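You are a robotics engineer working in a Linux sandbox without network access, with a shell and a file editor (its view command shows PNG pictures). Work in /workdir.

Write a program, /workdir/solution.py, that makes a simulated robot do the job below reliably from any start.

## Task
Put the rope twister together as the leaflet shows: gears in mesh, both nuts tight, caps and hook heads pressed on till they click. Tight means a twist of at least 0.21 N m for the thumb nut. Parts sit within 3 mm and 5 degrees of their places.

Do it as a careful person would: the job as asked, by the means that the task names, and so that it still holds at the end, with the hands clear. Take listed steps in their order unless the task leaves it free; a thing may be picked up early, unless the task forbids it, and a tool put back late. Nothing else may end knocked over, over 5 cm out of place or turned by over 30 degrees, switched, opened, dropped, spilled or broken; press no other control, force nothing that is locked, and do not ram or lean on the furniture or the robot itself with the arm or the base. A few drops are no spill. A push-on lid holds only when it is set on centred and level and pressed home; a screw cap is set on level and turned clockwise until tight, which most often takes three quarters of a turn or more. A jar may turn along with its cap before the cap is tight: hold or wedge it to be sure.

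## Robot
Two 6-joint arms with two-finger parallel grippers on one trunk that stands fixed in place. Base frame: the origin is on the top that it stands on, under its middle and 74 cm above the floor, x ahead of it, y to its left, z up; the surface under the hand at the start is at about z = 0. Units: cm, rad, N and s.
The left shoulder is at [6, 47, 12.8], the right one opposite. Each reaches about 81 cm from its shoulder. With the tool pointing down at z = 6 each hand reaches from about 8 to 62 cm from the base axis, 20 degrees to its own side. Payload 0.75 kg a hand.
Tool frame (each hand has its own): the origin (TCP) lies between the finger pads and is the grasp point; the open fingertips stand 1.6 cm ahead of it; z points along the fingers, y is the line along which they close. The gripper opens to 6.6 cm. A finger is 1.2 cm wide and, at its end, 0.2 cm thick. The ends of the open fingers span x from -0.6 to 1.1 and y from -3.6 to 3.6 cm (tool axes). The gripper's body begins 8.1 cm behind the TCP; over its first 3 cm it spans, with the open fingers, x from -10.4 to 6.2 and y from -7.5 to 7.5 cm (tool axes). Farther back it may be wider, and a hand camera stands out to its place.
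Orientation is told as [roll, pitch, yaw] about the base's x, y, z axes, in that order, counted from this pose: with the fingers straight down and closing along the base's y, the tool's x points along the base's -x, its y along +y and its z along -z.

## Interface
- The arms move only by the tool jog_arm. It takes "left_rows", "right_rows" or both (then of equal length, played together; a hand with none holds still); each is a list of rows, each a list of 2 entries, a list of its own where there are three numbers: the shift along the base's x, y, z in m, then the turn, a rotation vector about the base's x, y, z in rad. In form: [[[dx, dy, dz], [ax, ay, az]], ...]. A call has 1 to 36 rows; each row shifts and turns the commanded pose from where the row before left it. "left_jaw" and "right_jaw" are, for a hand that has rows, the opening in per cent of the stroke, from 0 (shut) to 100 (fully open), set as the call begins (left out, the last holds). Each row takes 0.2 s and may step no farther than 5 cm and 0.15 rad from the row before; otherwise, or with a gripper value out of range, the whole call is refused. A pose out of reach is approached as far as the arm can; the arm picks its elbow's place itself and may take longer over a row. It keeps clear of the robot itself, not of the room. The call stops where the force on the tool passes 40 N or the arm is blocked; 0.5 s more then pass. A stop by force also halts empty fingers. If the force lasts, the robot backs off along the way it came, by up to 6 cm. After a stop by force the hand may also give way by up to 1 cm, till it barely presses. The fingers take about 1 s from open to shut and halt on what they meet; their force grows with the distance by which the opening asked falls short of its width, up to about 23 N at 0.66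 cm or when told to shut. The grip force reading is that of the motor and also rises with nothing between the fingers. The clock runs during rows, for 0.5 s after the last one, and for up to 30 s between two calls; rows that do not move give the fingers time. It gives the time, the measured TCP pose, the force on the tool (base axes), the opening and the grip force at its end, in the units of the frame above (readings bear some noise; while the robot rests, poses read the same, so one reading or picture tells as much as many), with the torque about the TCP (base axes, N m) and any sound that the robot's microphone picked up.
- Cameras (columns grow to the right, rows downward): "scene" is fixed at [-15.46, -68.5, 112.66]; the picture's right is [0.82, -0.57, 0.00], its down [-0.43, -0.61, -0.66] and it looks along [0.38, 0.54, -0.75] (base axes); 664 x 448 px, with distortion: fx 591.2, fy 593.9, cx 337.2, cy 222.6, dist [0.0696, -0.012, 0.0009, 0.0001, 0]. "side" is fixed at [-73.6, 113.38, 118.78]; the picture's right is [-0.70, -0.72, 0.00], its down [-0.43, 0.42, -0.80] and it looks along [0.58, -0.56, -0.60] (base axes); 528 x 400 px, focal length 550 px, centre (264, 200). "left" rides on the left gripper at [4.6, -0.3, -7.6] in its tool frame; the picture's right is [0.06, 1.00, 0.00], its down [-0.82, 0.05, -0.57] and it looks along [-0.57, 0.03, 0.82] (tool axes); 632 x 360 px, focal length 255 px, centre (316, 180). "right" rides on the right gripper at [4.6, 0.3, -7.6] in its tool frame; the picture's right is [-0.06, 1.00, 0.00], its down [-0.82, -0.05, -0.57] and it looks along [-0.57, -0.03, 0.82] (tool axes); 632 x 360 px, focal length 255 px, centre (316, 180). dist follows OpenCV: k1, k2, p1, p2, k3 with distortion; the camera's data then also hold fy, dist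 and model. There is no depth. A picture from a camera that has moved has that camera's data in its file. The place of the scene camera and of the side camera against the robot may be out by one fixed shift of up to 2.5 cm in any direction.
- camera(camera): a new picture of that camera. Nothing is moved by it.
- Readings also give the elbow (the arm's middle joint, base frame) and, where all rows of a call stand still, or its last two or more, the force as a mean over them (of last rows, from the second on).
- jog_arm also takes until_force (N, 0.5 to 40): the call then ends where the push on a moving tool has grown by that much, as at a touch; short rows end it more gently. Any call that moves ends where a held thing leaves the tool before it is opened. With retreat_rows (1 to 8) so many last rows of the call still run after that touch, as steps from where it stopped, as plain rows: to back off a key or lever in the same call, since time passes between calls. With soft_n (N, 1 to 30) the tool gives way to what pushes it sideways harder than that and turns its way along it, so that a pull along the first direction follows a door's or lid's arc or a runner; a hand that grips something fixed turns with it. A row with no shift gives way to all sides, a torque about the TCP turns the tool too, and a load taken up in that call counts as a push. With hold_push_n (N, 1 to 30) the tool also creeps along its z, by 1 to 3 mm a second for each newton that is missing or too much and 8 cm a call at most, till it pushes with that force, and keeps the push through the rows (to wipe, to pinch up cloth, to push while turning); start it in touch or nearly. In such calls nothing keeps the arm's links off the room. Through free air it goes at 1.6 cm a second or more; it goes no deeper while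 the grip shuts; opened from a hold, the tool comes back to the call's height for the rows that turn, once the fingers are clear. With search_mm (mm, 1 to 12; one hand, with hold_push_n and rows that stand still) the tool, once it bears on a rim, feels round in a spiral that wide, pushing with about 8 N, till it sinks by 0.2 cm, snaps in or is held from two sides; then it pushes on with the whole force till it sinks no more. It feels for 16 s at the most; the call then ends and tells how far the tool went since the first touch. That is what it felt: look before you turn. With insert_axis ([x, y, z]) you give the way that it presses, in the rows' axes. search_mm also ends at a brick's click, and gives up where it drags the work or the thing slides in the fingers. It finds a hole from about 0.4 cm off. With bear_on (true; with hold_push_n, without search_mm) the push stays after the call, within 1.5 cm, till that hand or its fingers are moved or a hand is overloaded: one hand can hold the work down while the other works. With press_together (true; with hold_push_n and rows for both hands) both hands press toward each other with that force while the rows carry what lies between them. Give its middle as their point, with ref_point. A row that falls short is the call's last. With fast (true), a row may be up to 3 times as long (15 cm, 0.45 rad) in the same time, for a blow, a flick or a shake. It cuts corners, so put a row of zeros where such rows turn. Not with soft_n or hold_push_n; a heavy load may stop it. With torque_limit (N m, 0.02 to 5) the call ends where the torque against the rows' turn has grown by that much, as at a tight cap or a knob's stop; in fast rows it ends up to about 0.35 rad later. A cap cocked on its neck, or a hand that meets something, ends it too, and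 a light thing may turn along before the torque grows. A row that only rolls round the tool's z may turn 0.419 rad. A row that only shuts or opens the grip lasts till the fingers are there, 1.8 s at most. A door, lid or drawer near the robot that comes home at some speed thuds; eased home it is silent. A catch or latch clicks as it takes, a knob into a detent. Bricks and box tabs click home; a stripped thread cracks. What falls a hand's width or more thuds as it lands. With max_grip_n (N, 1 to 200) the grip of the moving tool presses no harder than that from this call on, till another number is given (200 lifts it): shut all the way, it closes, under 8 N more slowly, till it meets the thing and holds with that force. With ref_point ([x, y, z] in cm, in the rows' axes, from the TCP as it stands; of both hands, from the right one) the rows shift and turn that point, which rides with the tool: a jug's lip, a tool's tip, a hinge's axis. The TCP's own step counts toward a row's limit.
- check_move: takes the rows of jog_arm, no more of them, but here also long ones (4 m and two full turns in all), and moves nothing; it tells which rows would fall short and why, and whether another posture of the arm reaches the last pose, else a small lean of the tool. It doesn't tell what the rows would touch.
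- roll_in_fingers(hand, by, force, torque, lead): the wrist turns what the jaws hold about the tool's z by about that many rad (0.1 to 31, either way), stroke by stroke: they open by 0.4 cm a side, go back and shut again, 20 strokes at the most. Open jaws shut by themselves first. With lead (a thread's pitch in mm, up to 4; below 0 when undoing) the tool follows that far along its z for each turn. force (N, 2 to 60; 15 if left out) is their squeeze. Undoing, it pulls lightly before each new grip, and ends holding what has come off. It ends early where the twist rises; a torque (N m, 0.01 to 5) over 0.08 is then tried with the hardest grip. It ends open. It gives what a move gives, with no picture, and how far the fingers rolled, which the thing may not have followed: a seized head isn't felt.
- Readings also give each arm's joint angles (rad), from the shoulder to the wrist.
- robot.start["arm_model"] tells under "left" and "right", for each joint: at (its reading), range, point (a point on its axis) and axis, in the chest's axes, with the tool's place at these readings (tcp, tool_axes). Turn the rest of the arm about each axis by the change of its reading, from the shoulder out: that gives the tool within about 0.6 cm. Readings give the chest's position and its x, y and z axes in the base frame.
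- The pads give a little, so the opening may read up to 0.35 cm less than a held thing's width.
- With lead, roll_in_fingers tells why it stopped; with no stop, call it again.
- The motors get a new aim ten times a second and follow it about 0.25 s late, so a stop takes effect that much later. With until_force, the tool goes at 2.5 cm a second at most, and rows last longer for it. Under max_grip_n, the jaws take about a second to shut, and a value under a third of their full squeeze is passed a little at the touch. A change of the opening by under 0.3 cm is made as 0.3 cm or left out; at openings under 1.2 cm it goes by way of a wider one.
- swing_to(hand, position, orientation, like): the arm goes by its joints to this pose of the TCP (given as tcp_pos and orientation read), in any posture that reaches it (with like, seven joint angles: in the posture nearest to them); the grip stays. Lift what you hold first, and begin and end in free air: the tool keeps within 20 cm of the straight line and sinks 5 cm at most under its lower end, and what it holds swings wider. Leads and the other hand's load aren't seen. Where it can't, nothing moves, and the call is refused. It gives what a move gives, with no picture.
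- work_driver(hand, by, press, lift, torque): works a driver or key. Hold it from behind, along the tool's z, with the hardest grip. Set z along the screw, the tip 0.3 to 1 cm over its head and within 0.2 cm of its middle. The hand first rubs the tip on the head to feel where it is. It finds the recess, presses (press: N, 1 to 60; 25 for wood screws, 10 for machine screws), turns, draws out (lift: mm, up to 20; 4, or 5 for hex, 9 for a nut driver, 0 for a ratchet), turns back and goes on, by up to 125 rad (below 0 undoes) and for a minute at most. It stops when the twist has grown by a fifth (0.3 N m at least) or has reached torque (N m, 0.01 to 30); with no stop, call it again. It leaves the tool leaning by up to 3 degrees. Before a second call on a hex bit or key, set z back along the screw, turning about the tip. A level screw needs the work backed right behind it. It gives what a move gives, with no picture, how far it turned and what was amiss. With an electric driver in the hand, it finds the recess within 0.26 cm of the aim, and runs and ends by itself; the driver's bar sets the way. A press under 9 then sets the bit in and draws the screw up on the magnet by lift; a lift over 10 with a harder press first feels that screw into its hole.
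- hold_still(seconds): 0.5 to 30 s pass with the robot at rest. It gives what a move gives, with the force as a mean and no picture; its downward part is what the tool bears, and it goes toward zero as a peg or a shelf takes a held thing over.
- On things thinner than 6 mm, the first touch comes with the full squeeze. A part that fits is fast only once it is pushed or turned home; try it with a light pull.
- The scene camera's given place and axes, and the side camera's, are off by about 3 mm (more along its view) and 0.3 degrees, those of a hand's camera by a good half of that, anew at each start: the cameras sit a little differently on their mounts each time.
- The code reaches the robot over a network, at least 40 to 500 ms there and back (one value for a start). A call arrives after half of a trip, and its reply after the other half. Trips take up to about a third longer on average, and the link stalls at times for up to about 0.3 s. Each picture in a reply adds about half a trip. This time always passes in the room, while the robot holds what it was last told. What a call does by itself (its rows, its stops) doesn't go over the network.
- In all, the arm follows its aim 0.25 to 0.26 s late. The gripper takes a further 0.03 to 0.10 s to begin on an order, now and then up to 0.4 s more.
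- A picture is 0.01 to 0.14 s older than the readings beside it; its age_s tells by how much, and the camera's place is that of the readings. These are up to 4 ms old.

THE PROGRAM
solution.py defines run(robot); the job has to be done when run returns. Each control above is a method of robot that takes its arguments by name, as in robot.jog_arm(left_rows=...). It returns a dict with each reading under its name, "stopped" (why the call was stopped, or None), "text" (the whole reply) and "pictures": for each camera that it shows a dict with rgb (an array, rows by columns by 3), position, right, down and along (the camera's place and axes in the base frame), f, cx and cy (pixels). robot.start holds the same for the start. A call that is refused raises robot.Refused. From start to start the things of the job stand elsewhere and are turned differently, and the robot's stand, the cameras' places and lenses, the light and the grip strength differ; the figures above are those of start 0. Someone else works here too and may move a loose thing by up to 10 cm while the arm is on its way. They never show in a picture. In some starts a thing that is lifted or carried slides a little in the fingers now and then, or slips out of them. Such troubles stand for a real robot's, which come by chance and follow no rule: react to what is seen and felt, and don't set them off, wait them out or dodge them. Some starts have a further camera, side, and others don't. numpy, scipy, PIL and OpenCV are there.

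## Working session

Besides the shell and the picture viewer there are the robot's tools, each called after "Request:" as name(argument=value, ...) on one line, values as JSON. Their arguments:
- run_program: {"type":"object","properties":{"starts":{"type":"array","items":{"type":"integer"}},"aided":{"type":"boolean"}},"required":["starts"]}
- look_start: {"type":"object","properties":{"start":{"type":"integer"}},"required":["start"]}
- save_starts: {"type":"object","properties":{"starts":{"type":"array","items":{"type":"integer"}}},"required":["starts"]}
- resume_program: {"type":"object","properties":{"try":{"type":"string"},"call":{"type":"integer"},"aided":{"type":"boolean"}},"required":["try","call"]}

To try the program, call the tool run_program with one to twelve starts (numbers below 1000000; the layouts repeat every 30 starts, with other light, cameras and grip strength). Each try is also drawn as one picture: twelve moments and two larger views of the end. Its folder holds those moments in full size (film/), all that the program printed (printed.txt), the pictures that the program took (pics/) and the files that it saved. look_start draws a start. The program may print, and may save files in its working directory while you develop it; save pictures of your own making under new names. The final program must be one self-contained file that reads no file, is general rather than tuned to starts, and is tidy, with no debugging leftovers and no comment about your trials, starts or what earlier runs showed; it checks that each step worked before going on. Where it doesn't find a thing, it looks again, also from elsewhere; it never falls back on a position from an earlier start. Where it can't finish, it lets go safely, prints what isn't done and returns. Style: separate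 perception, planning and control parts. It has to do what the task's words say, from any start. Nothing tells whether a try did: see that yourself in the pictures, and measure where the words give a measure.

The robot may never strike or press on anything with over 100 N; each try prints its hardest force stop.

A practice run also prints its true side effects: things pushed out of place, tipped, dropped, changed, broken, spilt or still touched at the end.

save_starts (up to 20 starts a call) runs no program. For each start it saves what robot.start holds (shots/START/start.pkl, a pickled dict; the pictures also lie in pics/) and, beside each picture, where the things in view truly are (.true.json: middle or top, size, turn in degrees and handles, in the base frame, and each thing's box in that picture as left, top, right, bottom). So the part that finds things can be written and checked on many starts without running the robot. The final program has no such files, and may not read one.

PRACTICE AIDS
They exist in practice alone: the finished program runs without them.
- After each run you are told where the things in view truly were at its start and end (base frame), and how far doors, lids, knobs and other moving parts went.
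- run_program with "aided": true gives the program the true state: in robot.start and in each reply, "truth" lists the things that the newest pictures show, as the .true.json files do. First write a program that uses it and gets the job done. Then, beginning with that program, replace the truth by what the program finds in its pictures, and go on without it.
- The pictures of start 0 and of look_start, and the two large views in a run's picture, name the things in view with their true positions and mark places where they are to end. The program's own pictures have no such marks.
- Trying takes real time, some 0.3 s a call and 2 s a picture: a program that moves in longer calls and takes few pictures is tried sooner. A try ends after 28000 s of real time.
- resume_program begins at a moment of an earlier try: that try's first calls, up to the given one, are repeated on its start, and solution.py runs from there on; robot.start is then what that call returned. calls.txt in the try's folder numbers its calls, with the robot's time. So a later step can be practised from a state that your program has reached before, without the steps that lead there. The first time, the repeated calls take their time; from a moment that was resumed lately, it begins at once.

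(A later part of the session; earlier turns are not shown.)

```bash
cd /workdir && wc -l src/* && cat src/p_control*
```

```text
   115 src/a_geometry.py
   296 src/b_models.py
   223 src/c_edges.py
   208 src/d_arm_model.py
   156 src/e_bench.py
   135 src/f_parts.py
   130 src/g_watch.py
   108 src/g_xstray.py
   407 src/h_plan.py
   188 src/m_arm.py
   454 src/p_control.py
  2420 total


# ======================================================================================
# Control: handling things
# ======================================================================================

class Handler:
    """Finds the parts, picks them up and sets them down, with one arm at work at a time."""

    SPOTS, PICKS = 5, 8
    SURE, LIKELY = 0.5, 0.35

    def __init__(self, robot):
        self.fitter, self.helper = Arm(robot, "left"), Arm(robot, "right")
        self.bench = Bench()
        self.working, self.surveys, self.outdated = None, 0, True

    def look(self, arm):
        picture = arm.look()
        held = [(arm.load.kind.bulk, inverse(arm.load.mount) @ arm.load.pose)] if arm.load else []
        self.bench.sight_base(arm.calibration, picture, held)
        return picture

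    def move(self, arm, goal, opening=None):
        if self.working not in (None, arm):
            self.park(self.working)
        self.working = arm
        arm.travel(plan_route(arm, pulled_in(arm, goal), Room(self.bench)), opening=opening)

    def park(self, arm):
        self.move(arm, PARKS[arm.hand])
        self.working = None

    def find_mount(self, arm):
        for turned in (0.0, -0.8, 0.8):
            arm.travel([FINGER_VIEWS[arm.hand] @ upright(0, 0, 0, turned)])
            pictures = []
            for opening in (1.2, 3.0, arm.STROKE):
                arm.grip(opening)
                pictures.append(arm.look())
            if arm.calibration.learn_mount(pictures):
                return
        raise Trouble(f"the {arm.hand} camera does not show its fingers")

    def find_base(self, arm):
        for spot in BASE_SEARCH:
            arm.travel([viewpoint(arm, np.array(spot), 32, 0.6, 2.5)])
            if self.bench.find_base(arm.calibration, arm.look()):
                return
        raise Trouble("the base is not to be seen")

    def calibrate(self, arm):
        """Learns an arm's errors from pictures of the base, and returns these."""
        self.find_mount(arm)
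        if self.bench.base is None:
            self.find_base(arm)
        pictures = []
        for view in BASE_VIEWS[arm.hand]:
            tool = viewpoint(arm, apply(self.bench.base, [2, 0, 0]), *view)
            if arm.calibration.solve(tool) is not None:
                arm.travel([tool])
                pictures.append(self.look(arm))
        if arm.calibration.count < 3:
            raise Trouble(f"the {arm.hand} camera cannot make out the base")
        if arm is self.fitter:
            self.bench.base = arm.calibration.anchor() @ self.bench.base
        arm.travel([pulled_in(arm, raised(arm.tool, 6)), PARKS[arm.hand]])
        return [(arm, picture) for picture in pictures]

    def prepare(self):
        self.helper.travel([PARKS[self.helper.hand]])
        self.survey(self.calibrate(self.fitter) + self.calibrate(self.helper))

    def survey(self, taken=()):
        """Looks the whole table over for the parts that are still to be fitted."""
        bench, taken = self.bench, list(taken)
        for arm in (self.helper, self.fitter):
            for tool in survey_poses(arm, bench, Room(bench), self.surveys):
                self.move(arm, tool, arm.STROKE)
                taken.append((arm, self.look(arm)))
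        for arm, picture in taken:
            arm.calibration.locate(picture)
        bench.take_stock([picture for _, picture in taken],
                         [arm.calibration.footing() for arm in (self.fitter, self.helper)])
        self.surveys, self.outdated = self.surveys + 1, False

    def look_round(self, point):
        """Close pictures of a point from several sides, by the arm that can take more of them."""
        room, pictures = Room(self.bench), []
        arm = max(self.fitter, self.helper, key=lambda arm: len(close_poses(arm, point, room)))
        for tool in close_poses(arm, point, room):
            self.move(arm, tool, arm.STROKE)
            pictures.append(self.look(arm))
        return pictures

    def look_round_base(self):
        return self.look_round(apply(self.bench.base, [2, 0, 1.5]))

    def confirm(self, thing):
        """Looks closely at a part that seems to stand in a new place: it may be upside down, or no part at all."""
        pictures = self.look_round(thing.middle)
        if len(pictures) > 1:
            self.bench.loose.remove(thing)
            if find := StraySearch(pictures, self.bench).on_table(thing.xy):
                self.bench.add_loose(find.thing)

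    def examine(self, xy, host=None):
        """Looks closely at a spot, and notes a missing part that surely lies there. Returns the doubtful finds."""
        pictures = self.look_round(np.r_[xy, 1.0]) if self.bench.missing() else []
        find = StraySearch(pictures, self.bench).on_table(xy, host) if pictures else None
        if find and find.sureness > self.SURE:
            self.bench.add_loose(find.thing)
        return [find] if find and self.LIKELY < find.sureness <= self.SURE else []

    def search(self):
        """Surveys the table anew, and looks closely at what has changed on it, at the base and at the other parts.

        A doubtful find on the table counts only if its part turns up nowhere else."""
        bench, former, doubtful = self.bench, [thing for thing in self.bench.loose if thing.stands], []
        self.survey()
        for newcomer in [thing for thing in bench.loose if not thing.is_among(former)]:
            self.confirm(newcomer)
        bench.map_ground()
        for xy in bench.strange_spots()[:self.SPOTS]:
            if not bench.accounts_for(xy):
                doubtful += self.examine(xy)
        pictures = self.look_round_base()
        while bench.missing() and (find := StraySearch(pictures, bench).on_base()):
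            bench.add_loose(find.thing)
        for host in bench.hosts()[:self.SPOTS]:
            doubtful += self.examine(host.xy, host)
        for find in sorted(doubtful, key=lambda find: -find.evidence):
            if find.thing.kind in bench.missing() and not bench.overlaps(find.thing):
                bench.add_loose(find.thing)
        if all(thing.stands for thing in bench.loose):
            for gear in knocked_gears(pictures, bench):
                bench.fitted.remove(gear)
                self.outdated = True

    def lose(self, thing=None):
        if thing in self.bench.loose:
            self.bench.loose.remove(thing)
        self.outdated = True
        return Trouble("a part is not where it should be")

    def watch_load(self, arm):
        """Takes a picture, and makes sure of the part in the fingers and of how it sits."""
        picture = self.look(arm)
        if not arm.holds(arm.load.width) or not arm.load.follow(picture):
            raise self.lose()
        if arm.load.precarious:
            raise Trouble(f"the {arm.load.kind.name} has slid in the fingers")
        return picture

    def pick(self, grasp):
        """Picks a part up. Returns False, with nothing touched, if it has moved so that the grasp is in doubt."""
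        thing, arm, kind = grasp.thing, grasp.arm, grasp.thing.kind
        planned, clear = thing.pose, grasp.depth
        self.move(arm, raised(grasp.tool, clear + 4), grasp.opening)
        if not find_again(thing, self.look(arm), 3.0 if thing.stands else 0.9, self.bench.blockers):
            raise self.lose(thing)
        if norm(difference(thing.pose, planned) * (1, 1, 0, 0, 0, 4)) > 1.2:
            return False
        arm.run_in(raised(grasp.tool, clear))
        above = self.look(arm)
        if not find_again(thing, above, 0.8, self.bench.blockers):
            raise self.lose(thing)
        if arm.miss(raised(grasp.tool, clear)) > 0.15:
            arm.settle(raised(grasp.tool, clear), 0.15)
        stopped = arm.descend(grasp.tool)
        fit, thing.pose = fit_pose(kind, [above, self.look(arm)], thing.pose, (0.3, 0.3, 0.1, 0.003, 0.003, 0.1),
                                   (4, 3, 2, 1.5, 1.5), self.bench.blockers)
        if fit.support < 0.35:
            raise self.lose(thing)
        if stopped or norm(difference(grasp.tool, arm.tool)[:3] * (1, 1, 1.5)) > 0.6:
            raise Trouble(f"the fingers did not get round the {kind.name}")
        arm.grip(0)
        if not arm.holds(grasp.width):
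            raise Trouble(f"the fingers did not close on the {kind.name}")
        picture = self.look(arm)
        held = inverse(arm.tool) @ pinched(thing, arm.tool, picture)
        arm.load = Load(kind, grasp.width, held, picture, arm.calibration.mount())
        self.bench.loose.remove(thing)
        escape = plan_escape(thing, arm, Room(self.bench))
        if escape.any():
            arm.glide(escape)
        arm.rise(4)
        self.watch_load(arm)
        return True

    def let_go(self, arm, height=5.0):
        arm.relax()
        arm.grip(arm.opening + RELEASE_MARGIN + 0.15)
        arm.load = None
        arm.rise(height)

    def set_down(self, arm, spot):
        """Sets the held part on a spot, as upright as the hand can. In any doubt it is left to the next search."""
        kind = arm.load.kind

        def rest():
            return spot @ resting(kind, inverse(arm.load.pose))
        self.move(arm, raised(rest(), 4) @ inverse(arm.load.pose))
        with suppress(Trouble):
            self.watch_load(arm)
        arm.run_in(raised(rest(), 1.2) @ inverse(arm.load.pose))
        if arm.sink((arm.held - rest())[2, 3] + 0.25) or (arm.held - rest())[2, 3] > 0.7:
            self.bench.bare &= ~TableMap.within(spot[:2, 3], 6)
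            self.outdated = True
            raise Trouble("something lies on the spot")
        self.outdated |= not Thing(kind, rest()).stands
        if not self.outdated:
            self.bench.loose.append(Thing(kind, upright(*arm.held[:2, 3], 0, yaw_of(arm.held))))
        self.let_go(arm)

    def fetch(self, seat, shunned):
        """Gets a part for a seat into the fitting hand, by way of a free spot if it lies awkwardly."""
        for _ in range(self.PICKS):
            if self.outdated or not any(thing.kind is seat.kind for thing in self.bench.loose):
                self.search()
            if open_seats(self.bench)[0] is not seat:
                raise Trouble("a gear has come off its pin")
            grasp = plan_next(seat, self.fitter, self.helper, self.bench, shunned)
            if grasp is None:
                self.outdated = True
                raise Unavailable(f"no {seat.kind.name} is to be seen within reach")
            fallen = not grasp.thing.stands
            try:
                picked = self.pick(grasp)
            except Trouble:
                shunned += [grasp.tool] * (fallen or not self.outdated)
                raise
            finally:
                self.outdated |= fallen
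            if picked and grasp.spot is None:
                return
            if picked:
                self.set_down(grasp.arm, grasp.spot)
        raise Trouble(f"the {seat.kind.name} could not be brought to the fitting hand")

    def free_hand(self):
        """Leaves the working hand open and in the air, and what it held on the table."""
        arm = self.working
        if arm is None:
            return
        arm.relax()
        self.outdated |= arm.load is not None
        if arm.load and arm.holds(arm.load.width):
            with suppress(Trouble):
                arm.rise(5)
                kind, hold = arm.load.kind, inverse(arm.load.pose)
                spot = plan_spot(kind, arm, hold, arm.tool[:2, 3], self.fitter, self.bench, Room(self.bench))[1]
                if spot is not None:
                    return self.set_down(arm, spot)
        self.let_go(arm)


# ======================================================================================
# Control: the assembly
# ======================================================================================

class Assembler(Handler):
    """Puts the parts on their seats and fastens them."""

    STEPS, NUT_STEPS, SEARCHES, REPAIRS = 10, 28, 5, 8
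    FEELERS = ((0, 0), (0, 0), (0.12, 0), (-0.12, 0), (0, 0.12), (0, -0.12))
    ROLL, NUT_OPENING, TIGHT, FIRM = 2.8, 4.5, 0.27, 0.33
    FIRM_PUSH, HARDEST_PUSH = 18.0, 27.0

    def height(self):
        """The height of the held part's foot over the base's top."""
        return self.fitter.held[2, 3] - BASE_TOP

    def aim(self, seat, former=None):
        """The pose on its seat for the part as it is held now, turned like a former aim if there is one."""
        if former is not None and seat.kind.teeth and seat.kind is not CENTRE_GEAR:
            yaws = seat_yaws(seat, self.bench)
            return seat_pose(seat, self.bench, yaws[np.argmin(np.abs(wrap(yaws - yaw_of(former))))])
        target = former
        if target is None:
            target = plan_seating(seat, inverse(self.fitter.load.pose), self.fitter, self.bench, Room(self.bench))
        if target is None:
            raise Trouble(f"the {seat.kind.name} sits too badly in the fingers")
        return target

    def line_up(self, seat, target, feeler):
        """Brings the held part right over its pin, by sight. Returns the aim."""
        arm = self.fitter
        for tries, gap in enumerate((1.5, 0.5, 0.5, 0.5, 0.5, 0.5)):
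            over = upright(*feeler, seat.entry - seat.home + gap)
            arm.run_in(over @ target @ inverse(arm.load.pose))
            picture = self.watch_load(arm)
            if seat.kind in (SMALL_GEAR, CRANK_GEAR):
                follow_turn(self.bench.fitted_one(CENTRE_GEAR), picture, arm.load, self.bench)
            target = self.aim(seat, target)
            error = difference(over @ target, arm.held)
            if tries and max(norm(error[:2]), 4 * norm(error[3:])) < 0.06 + 0.015 * tries:
                break
        return target

    def lower(self, seat):
        """Slides the held part down its pin in stages. Returns whether it went all the way."""
        stages = [level for level in (seat.entry - 0.8, 0.5 * bool(seat.kind.teeth)) if level > seat.rest + 0.4]
        for level, slack in [(level, 0.4) for level in stages] + [(seat.rest - 0.3, 0.55)]:
            if self.fitter.sink(self.height() - level) or self.height() > level + slack:
                return False
        return True

    def put_on(self, seat, shunned):
        """Puts a part on its pin and lets go. Returns whether it needs no further fastening."""
        arm = self.fitter
        self.fetch(seat, shunned)
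        arm.clicked, target = False, self.aim(seat)
        self.move(arm, raised(target, seat.entry - seat.home + 3.6) @ inverse(arm.load.pose))
        self.watch_load(arm)
        for feeler in self.FEELERS:
            target = self.line_up(seat, target, feeler)
            if self.lower(seat):
                break
            arm.relax()
            arm.rise(max(seat.entry + 1.5 - self.height(), 0.5))
        else:
            raise Trouble(f"the {seat.kind.name} does not go onto its pin")
        fast = seat.rest == seat.home or seat.kind is CAP and self.press()
        if seat.kind is NUT:
            arm.roll(-self.ROLL, 0.25, torque_limit=0.12)
        self.let_go(arm)
        return fast

    def press(self):
        """Pushes down harder and harder, and firmly even after a click. Returns whether the part has clicked."""
        arm = self.fitter
        for _ in range(12):
            if arm.sink(0.5) or arm.push > (self.FIRM_PUSH if arm.clicked else self.HARDEST_PUSH):
                break
        return arm.clicked

    def press_on(self, seat, head, picture):
        """Presses a cap or a hook head home with the fingertips, which take a head's loop between them."""
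        arm, top = self.fitter, head[2, 3] - BASE_TOP - seat.home + seat.kind.shape.height
        headings = loop_yaw(picture, head) + np.array([0, np.pi]) if seat.kind is HOOK else HEADINGS
        over = plan_hover(seat, top + 2.7, arm, self.bench, Room(self.bench), 1.5, headings)
        self.move(arm, raised(over, 2), 1.5)
        arm.settle(over, 0.1)
        arm.sink(2.3)
        arm.grip(0)
        clicked = arm.opening < 0.6 and self.press()
        arm.relax()
        arm.grip(1.5)
        arm.rise(4)
        return clicked

    def tighten(self):
        """Turns on in small steps, over a lobe if the fingers slip. Returns whether the nut bore a tight twist."""
        arm, borne = self.fitter, 0.0
        last = max(arm.command[5] - 0.85, -self.ROLL - 0.1)
        while borne < self.FIRM and arm.command[5] > last:
            before = arm.twist
            if arm.roll(arm.command[5] - 0.04, 0.02):
                break
            borne = max(borne, (before + arm.twist) / 2)
        return borne >= self.TIGHT

    def screw_on(self, nut, stroke):
        """Turns a nut down its stud by one stroke of the wrist. Returns whether it is tight."""
        arm = self.fitter
        arm.roll(self.ROLL - 0.2 * (stroke % 3), 0.4, opening=self.NUT_OPENING)
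        goal = hand_pose(nut[:3, 3] + UP * (NUT.grip[2] + 0.15 + GRIP_CENTRE[2]), heading_of(arm.tool))
        arm.settle(raised(goal, 2), 0.15)
        if not arm.descend(goal):
            arm.grip(0)
        if not arm.holds(NUT.width):
            raise Trouble("the fingers did not close on the thumb nut")
        tight = bool(arm.roll(-self.ROLL, 0.2, torque_limit=0.12)) and self.tighten()
        arm.relax()
        arm.grip(self.NUT_OPENING)
        arm.rise(5)
        return tight

    def inspect(self, seat):
        """The pose of the part on a seat's pin, or None if three views show none, and the last picture."""
        arm, lowest = self.fitter, seat_pose(seat, self.bench)
        for view in range(3):
            if view or self.working is not arm or not sees_from_above(arm, seat.kind, lowest):
                headings = HEADINGS[np.abs(wrap(HEADINGS - heading_of(arm.tool) - 2)) < 0.7] if view else HEADINGS
                over = plan_hover(seat, seat.kind.top + 3, arm, self.bench, Room(self.bench), arm.STROKE, headings)
                self.move(arm, over, arm.STROKE)
            picture = self.look(arm)
            seen = find_on_pin(seat.kind, picture, lowest, seat.entry - seat.home, self.bench.blockers)
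            if seen is not None:
                break
        return seen, picture

    def fell_on(self, seat):
        """Whether a part that went missing has landed on its pin, as seen from high above."""
        return seat.kind in self.bench.missing() and shows_on_pin(
            seat.kind, self.look_round_base(), seat_pose(seat, self.bench), seat.entry - seat.home, self.bench.blockers)

    def fill(self, seat):
        """Works on a seat until a picture shows its part home. A nut has to prove tight twice."""
        kind, seen, picture, shunned, troubles, proofs = seat.kind, None, None, [], [], 0
        for step in range(self.NUT_STEPS if kind is NUT else self.STEPS):
            if len(troubles) >= self.STEPS or Counter(map(type, troubles))[Unavailable] >= self.SEARCHES:
                break
            try:
                if seen is None:
                    fast = self.put_on(seat, shunned)
                else:
                    fast = self.screw_on(seen, step) if kind is NUT else self.press_on(seat, seen, picture)
            except Trouble as trouble:
                fast = seat.rest == seat.home
                troubles.append(trouble)
                self.free_hand()
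                if open_seats(self.bench)[0] is not seat:
                    return
                if seen is None and not self.fell_on(seat):
                    continue
            proofs = proofs + 1 if fast else 0
            seen, picture = self.inspect(seat)
            if seen is None:
                self.outdated = True
            elif proofs > (kind is NUT) and seen[2, 3] - BASE_TOP < seat.home + 0.33:
                return self.bench.fitted.append(Thing(kind, seat_pose(seat, self.bench, yaw_of(seen))))
            elif seat.rest == seat.home or seen[2, 3] - BASE_TOP > seat.rest + 0.6:
                self.bench.loose.append(Thing(kind, seen))
                seen = None
        raise Trouble(f"the {kind.name} would not go home" + (f" ({troubles[-1]})" if troubles else ""))

    def assemble(self):
        self.prepare()
        for _ in range(len(SEATS) + self.REPAIRS):
            if seats := open_seats(self.bench):
                self.fill(seats[0])
        if open_seats(self.bench):
            raise Trouble("the gears do not stay on their pins")

    def withdraw(self):
        """Puts down whatever is held and takes the working hand away."""
        for _ in range(3):
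            with suppress(Trouble):
                if self.working is not None:
                    self.free_hand()
                    self.park(self.working)


def run(robot):
    assembler = Assembler(robot)
    try:
        assembler.assemble()
    except Trouble as trouble:
        undone = [seat.kind.name for seat in open_seats(assembler.bench)]
        print(f"Stopped: {trouble}. Not fitted: {', '.join(undone)}.")
    finally:
        assembler.withdraw()
```

```bash
cd /workdir && grep -nE '!!|PICK|SEARCH|SETDOWN|STOCK|CONFIRM|EXAMINE|  find|LOWER|INSPECT|descended|checkpoint' runs/042_start258/log.txt | cut -c1-200 | sed -n 30,140p
```

```text
346:   descended (-1.9 -1.4 1.2|-3 2 -2) 0.78
356:SETDOWN [19.00 -1.00 0.00] yaw 89 tilt 0.0
366:PICK crank gear left [19.02 -1.12 0.00] yaw 89 tilt 0.0 lean 0.00 wt 0.00 op 1.6 cost 0.2 
378:   descended (-1.7 3.4 -1.1|7 -1 3) 0.84
406:LOWER crank gear True h 0.04 (0.2 -0.1 0.4|-9 -8 4)
411:INSPECT crank gear h -0.02 tilt 0.3 0.91 
412:== checkpoint 276 filled 5 crank gear real 837 cpu 95
413:PICK spacer left [30.68 46.01 0.00] yaw 0 tilt 0.0 lean 0.00 wt 0.00 op 1.6 cost 0.0 
422:   descended (-1.2 -0.7 0.3|-1 -6 3) 0.44
451:LOWER spacer True h -0.06 (-1.1 0.4 -0.6|2 3 -1)
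456:INSPECT spacer h -0.10 tilt 1.1 0.77 
457:== checkpoint 303 filled 6 spacer real 886 cpu 98
458:PICK spacer left [29.01 34.46 0.00] yaw 0 tilt 0.0 lean 0.00 wt 0.00 op 1.6 cost 0.0 
467:   descended (-0.5 0.5 -0.2|3 -0 0) 0.47
488:LOWER spacer True h -0.07 (0.8 -0.4 -0.7|-4 -4 -2)
493:INSPECT spacer h -0.10 tilt 0.6 0.78 
494:== checkpoint 326 filled 7 spacer real 920 cpu 100
495:PICK horseshoe plate left [44.25 32.00 0.00] yaw 89 tilt 0.0 lean 0.00 wt 0.00 op 1.6 cost 0.0 
504:   descended (1.3 -0.0 -1.0|4 3 4) 0.68
525:LOWER horseshoe plate True h -0.02 (-0.2 0.0 -0.2|1 -2 2)
530:INSPECT horseshoe plate h -0.08 tilt 1.1 0.96 
531:== checkpoint 349 filled 8 horseshoe plate real 990 cpu 115
532:PICK thumb nut right [20.56 -9.60 0.00] yaw 66 tilt 0.0 lean 0.00 wt 0.00 op 1.6 cost 1.5 spot [22.00 0.00 0.00] yaw 53 tilt 0.0
544:   descended (-1.6 -1.1 -0.8|-4 5 -4) 0.69
552:SETDOWN [22.00 0.00 0.00] yaw 53 tilt 0.0
562:PICK thumb nut left [21.98 -0.34 0.00] yaw 53 tilt 0.0 lean 0.00 wt 0.00 op 1.6 cost 0.0 
574:   descended (0.3 1.6 -0.9|-4 -3 -2) 0.84
603:LOWER thumb nut True h 0.00 (-0.0 0.9 7.0|-3 -5 5)
610:INSPECT thumb nut h 0.42 tilt 0.3 0.87 
620:   descended (-1.2 -0.8 -0.0|-0 1 -2) 0.78
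628:INSPECT thumb nut h 0.48 tilt 0.4 0.81 
634:   descended (-0.3 0.4 -0.7|-3 4 -0) 0.78
642:INSPECT thumb nut h 0.34 tilt 1.5 0.91 
648:   descended (0.2 -1.3 0.3|10 -9 1) 0.78
656:INSPECT thumb nut h 0.18 tilt 0.6 0.91 
662:   descended (-0.9 0.1 -0.3|0 8 -1) 0.78
670:INSPECT thumb nut h 0.18 tilt 0.5 0.88 
680:   descended (0.2 -0.4 0.4|2 3 1) 0.78
688:INSPECT thumb nut h 0.07 tilt 0.6 0.92 
694:   descended (-0.8 -0.9 -0.3|10 -6 -3) 0.78
702:INSPECT thumb nut h -0.05 tilt 0.9 0.91 
710:   descended (-1.3 0.1 0.6|-1 -1 0) 0.78
725:INSPECT thumb nut h -0.09 tilt 0.9 0.96 
733:   descended (-0.4 0.3 0.9|1 -0 -1) 0.78
756:INSPECT thumb nut h -0.14 tilt 0.8 1.00 
757:== checkpoint 484 filled 9 thumb nut real 1356 cpu 126
758:PICK thumb nut right [40.14 -22.63 0.00] yaw 31 tilt 0.0 lean 0.00 wt 0.00 op 1.6 cost 1.7 spot [22.00 0.00 0.00] yaw 53 tilt 0.0
769:   descended (-0.9 0.6 -0.3|4 1 2) 0.71
776:SETDOWN [22.00 0.00 0.00] yaw 53 tilt 0.0
786:PICK thumb nut left [22.28 -0.36 0.00] yaw 53 tilt 0.0 lean 0.00 wt 0.00 op 1.6 cost 0.0 
797:   descended (-0.3 1.4 1.4|2 -1 7) 0.84
818:LOWER thumb nut True h 0.08 (-0.6 -2.0 7.8|-5 5 7)
829:INSPECT thumb nut none 0.24 
830:== checkpoint 532 search real 1420 cpu 132
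831:SEARCH
865:STOCK missing {} leaflet [52.5  11.75] th[54 14] ax[47 22] ax[23  9] ho[14  7] ho[22 31] ho[39 -7]
866:CONFIRM thumb nut [53.9 13.7]
875:  find thumb nut 5.4 0.37 [54.41 14.79 1.65] yaw 92 tilt 94.7 
887:SEARCHED missing [] strays [('thumb nut', '[54.41 14.79 1.65] yaw 92 tilt 94.7')] outdated False
888:!! TROUBLE no thumb nut is to be seen within reach
893:== checkpoint 588 search real 1534 cpu 158
894:SEARCH
926:STOCK missing {} leaflet [52.5  11.75] th[55 27] ax[47 22] ax[23  9] ho[14  7] ho[39 -7] ho[22 31]
927:CONFIRM thumb nut [54.6 27.1]
939:  find thumb nut 2.2 0.26 [54.48 30.00 1.22] yaw 87 tilt 103.5 
941:EXAMINE [17.8 49.2] None
947:  find thumb nut 1.0 0.19 [14.59 53.14 3.46] yaw -156 tilt 142.6 
948:EXAMINE [16.5 42.2] None
955:  find thumb nut 1.1 0.14 [14.96 34.17 4.57] yaw -10 tilt 151.7 
956:EXAMINE [ 31.  -27.8] None
965:  find thumb nut 4.9 0.36 [35.27 -29.48 0.43] yaw 19 tilt 33.3 
966:EXAMINE [60.  33.8] None
972:  find thumb nut 2.2 0.19 [54.43 31.11 1.05] yaw 3 tilt 126.6 
983:  find thumb nut 8.0 0.41 [32.56 15.46 4.88] yaw 156 tilt 84.0 
984:SEARCHED missing [] strays [('thumb nut', '[32.56 15.46 4.88] yaw 156 tilt 84.0')] outdated False
985:PICK thumb nut left [32.56 15.46 4.88] yaw 156 tilt 84.0 lean 1.57 wt 0.17 op 0.5 cost 7.9 spot [20.00 17.00 0.00] yaw 55 tilt 0.0
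996:   descended (-1.1 -0.4 -0.4|0 0 7) 0.74
1006:SETDOWN [20.00 17.00 0.00] yaw 55 tilt 0.0
1016:== checkpoint 691 search real 1912 cpu 302
1017:SEARCH
1050:STOCK missing {} leaflet [52.5  11.75] th[20 17] ax[47 22] ax[23  9] ho[39 -7] ho[22 31] ho[14  7]
1051:CONFIRM thumb nut [19.9 16.8]
1062:  find thumb nut 12.9 0.65 [20.97 17.23 1.60] yaw -72 tilt 91.1 
1074:SEARCHED missing [] strays [('thumb nut', '[20.97 17.23 1.60] yaw -72 tilt 91.1')] outdated False
1075:PICK thumb nut left [20.97 17.23 1.60] yaw -72 tilt 91.1 lean 1.05 wt 0.61 op 1.6 cost 2.8 spot [22.00 17.00 0.00] yaw 73 tilt 0.0
1089:   descended (0.8 -0.4 2.5|-6 -12 -5) 0.64
1091:!! TROUBLE the fingers did not get round the thumb nut
1096:== checkpoint 758 search real 2047 cpu 334
1097:SEARCH
1129:STOCK missing {'thumb nut': 1} leaflet [52.5  11.75] ax[47 22] ax[23  9] ho[22 31] ho[14  7] ho[39 -7]
1131:EXAMINE [20. 17.] None
1142:  find thumb nut 12.0 0.63 [20.99 17.20 1.58] yaw -49 tilt 90.9 
1153:SEARCHED missing [] strays [('thumb nut', '[20.99 17.20 1.58] yaw -49 tilt 90.9')] outdated False
1154:PICK thumb nut left [20.99 17.20 1.58] yaw -49 tilt 90.9 lean 1.05 wt 0.63 op 1.6 cost 3.2 spot [22.00 17.00 0.00] yaw -35 tilt 0.0
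1166:   descended (-0.3 -1.7 3.2|0 -11 -6) 0.47
1170:!! TROUBLE the fingers did not close on the thumb nut
1175:== checkpoint 825 search real 2185 cpu 365
1176:SEARCH
1209:STOCK missing {'thumb nut': 1} leaflet [52.5  11.75] ax[47 22] ax[23  9] ho[14  7] ho[39 -7] ho[22 31]
1211:EXAMINE [20.  17.2] None
1222:  find thumb nut 12.4 0.63 [20.83 17.69 1.56] yaw 110 tilt 91.4 
1233:SEARCHED missing [] strays [('thumb nut', '[20.83 17.69 1.56] yaw 110 tilt 91.4')] outdated False
1234:PICK thumb nut left [20.83 17.69 1.56] yaw 110 tilt 91.4 lean 1.05 wt 0.55 op 1.6 cost 2.8 spot [22.00 17.00 0.00] yaw -143 tilt 0.0
1245:   descended (-1.2 0.1 -1.2|-2 4 -4) 0.55
1255:SETDOWN [22.00 17.00 0.00] yaw -143 tilt 0.0
1265:== checkpoint 897 search real 2334 cpu 396
1266:SEARCH
1299:STOCK missing {'thumb nut': 1} leaflet [52.5  11.75] ax[47 22] ax[23  9] ho[22 31] ho[39 -7] ho[14  7]
1301:EXAMINE [22. 17.] None
1312:  find thumb nut 11.2 0.59 [21.13 17.08 1.46] yaw 75 tilt 89.0 
1323:SEARCHED missing [] strays [('thumb nut', '[21.13 17.08 1.46] yaw 75 tilt 89.0')] outdated False
```

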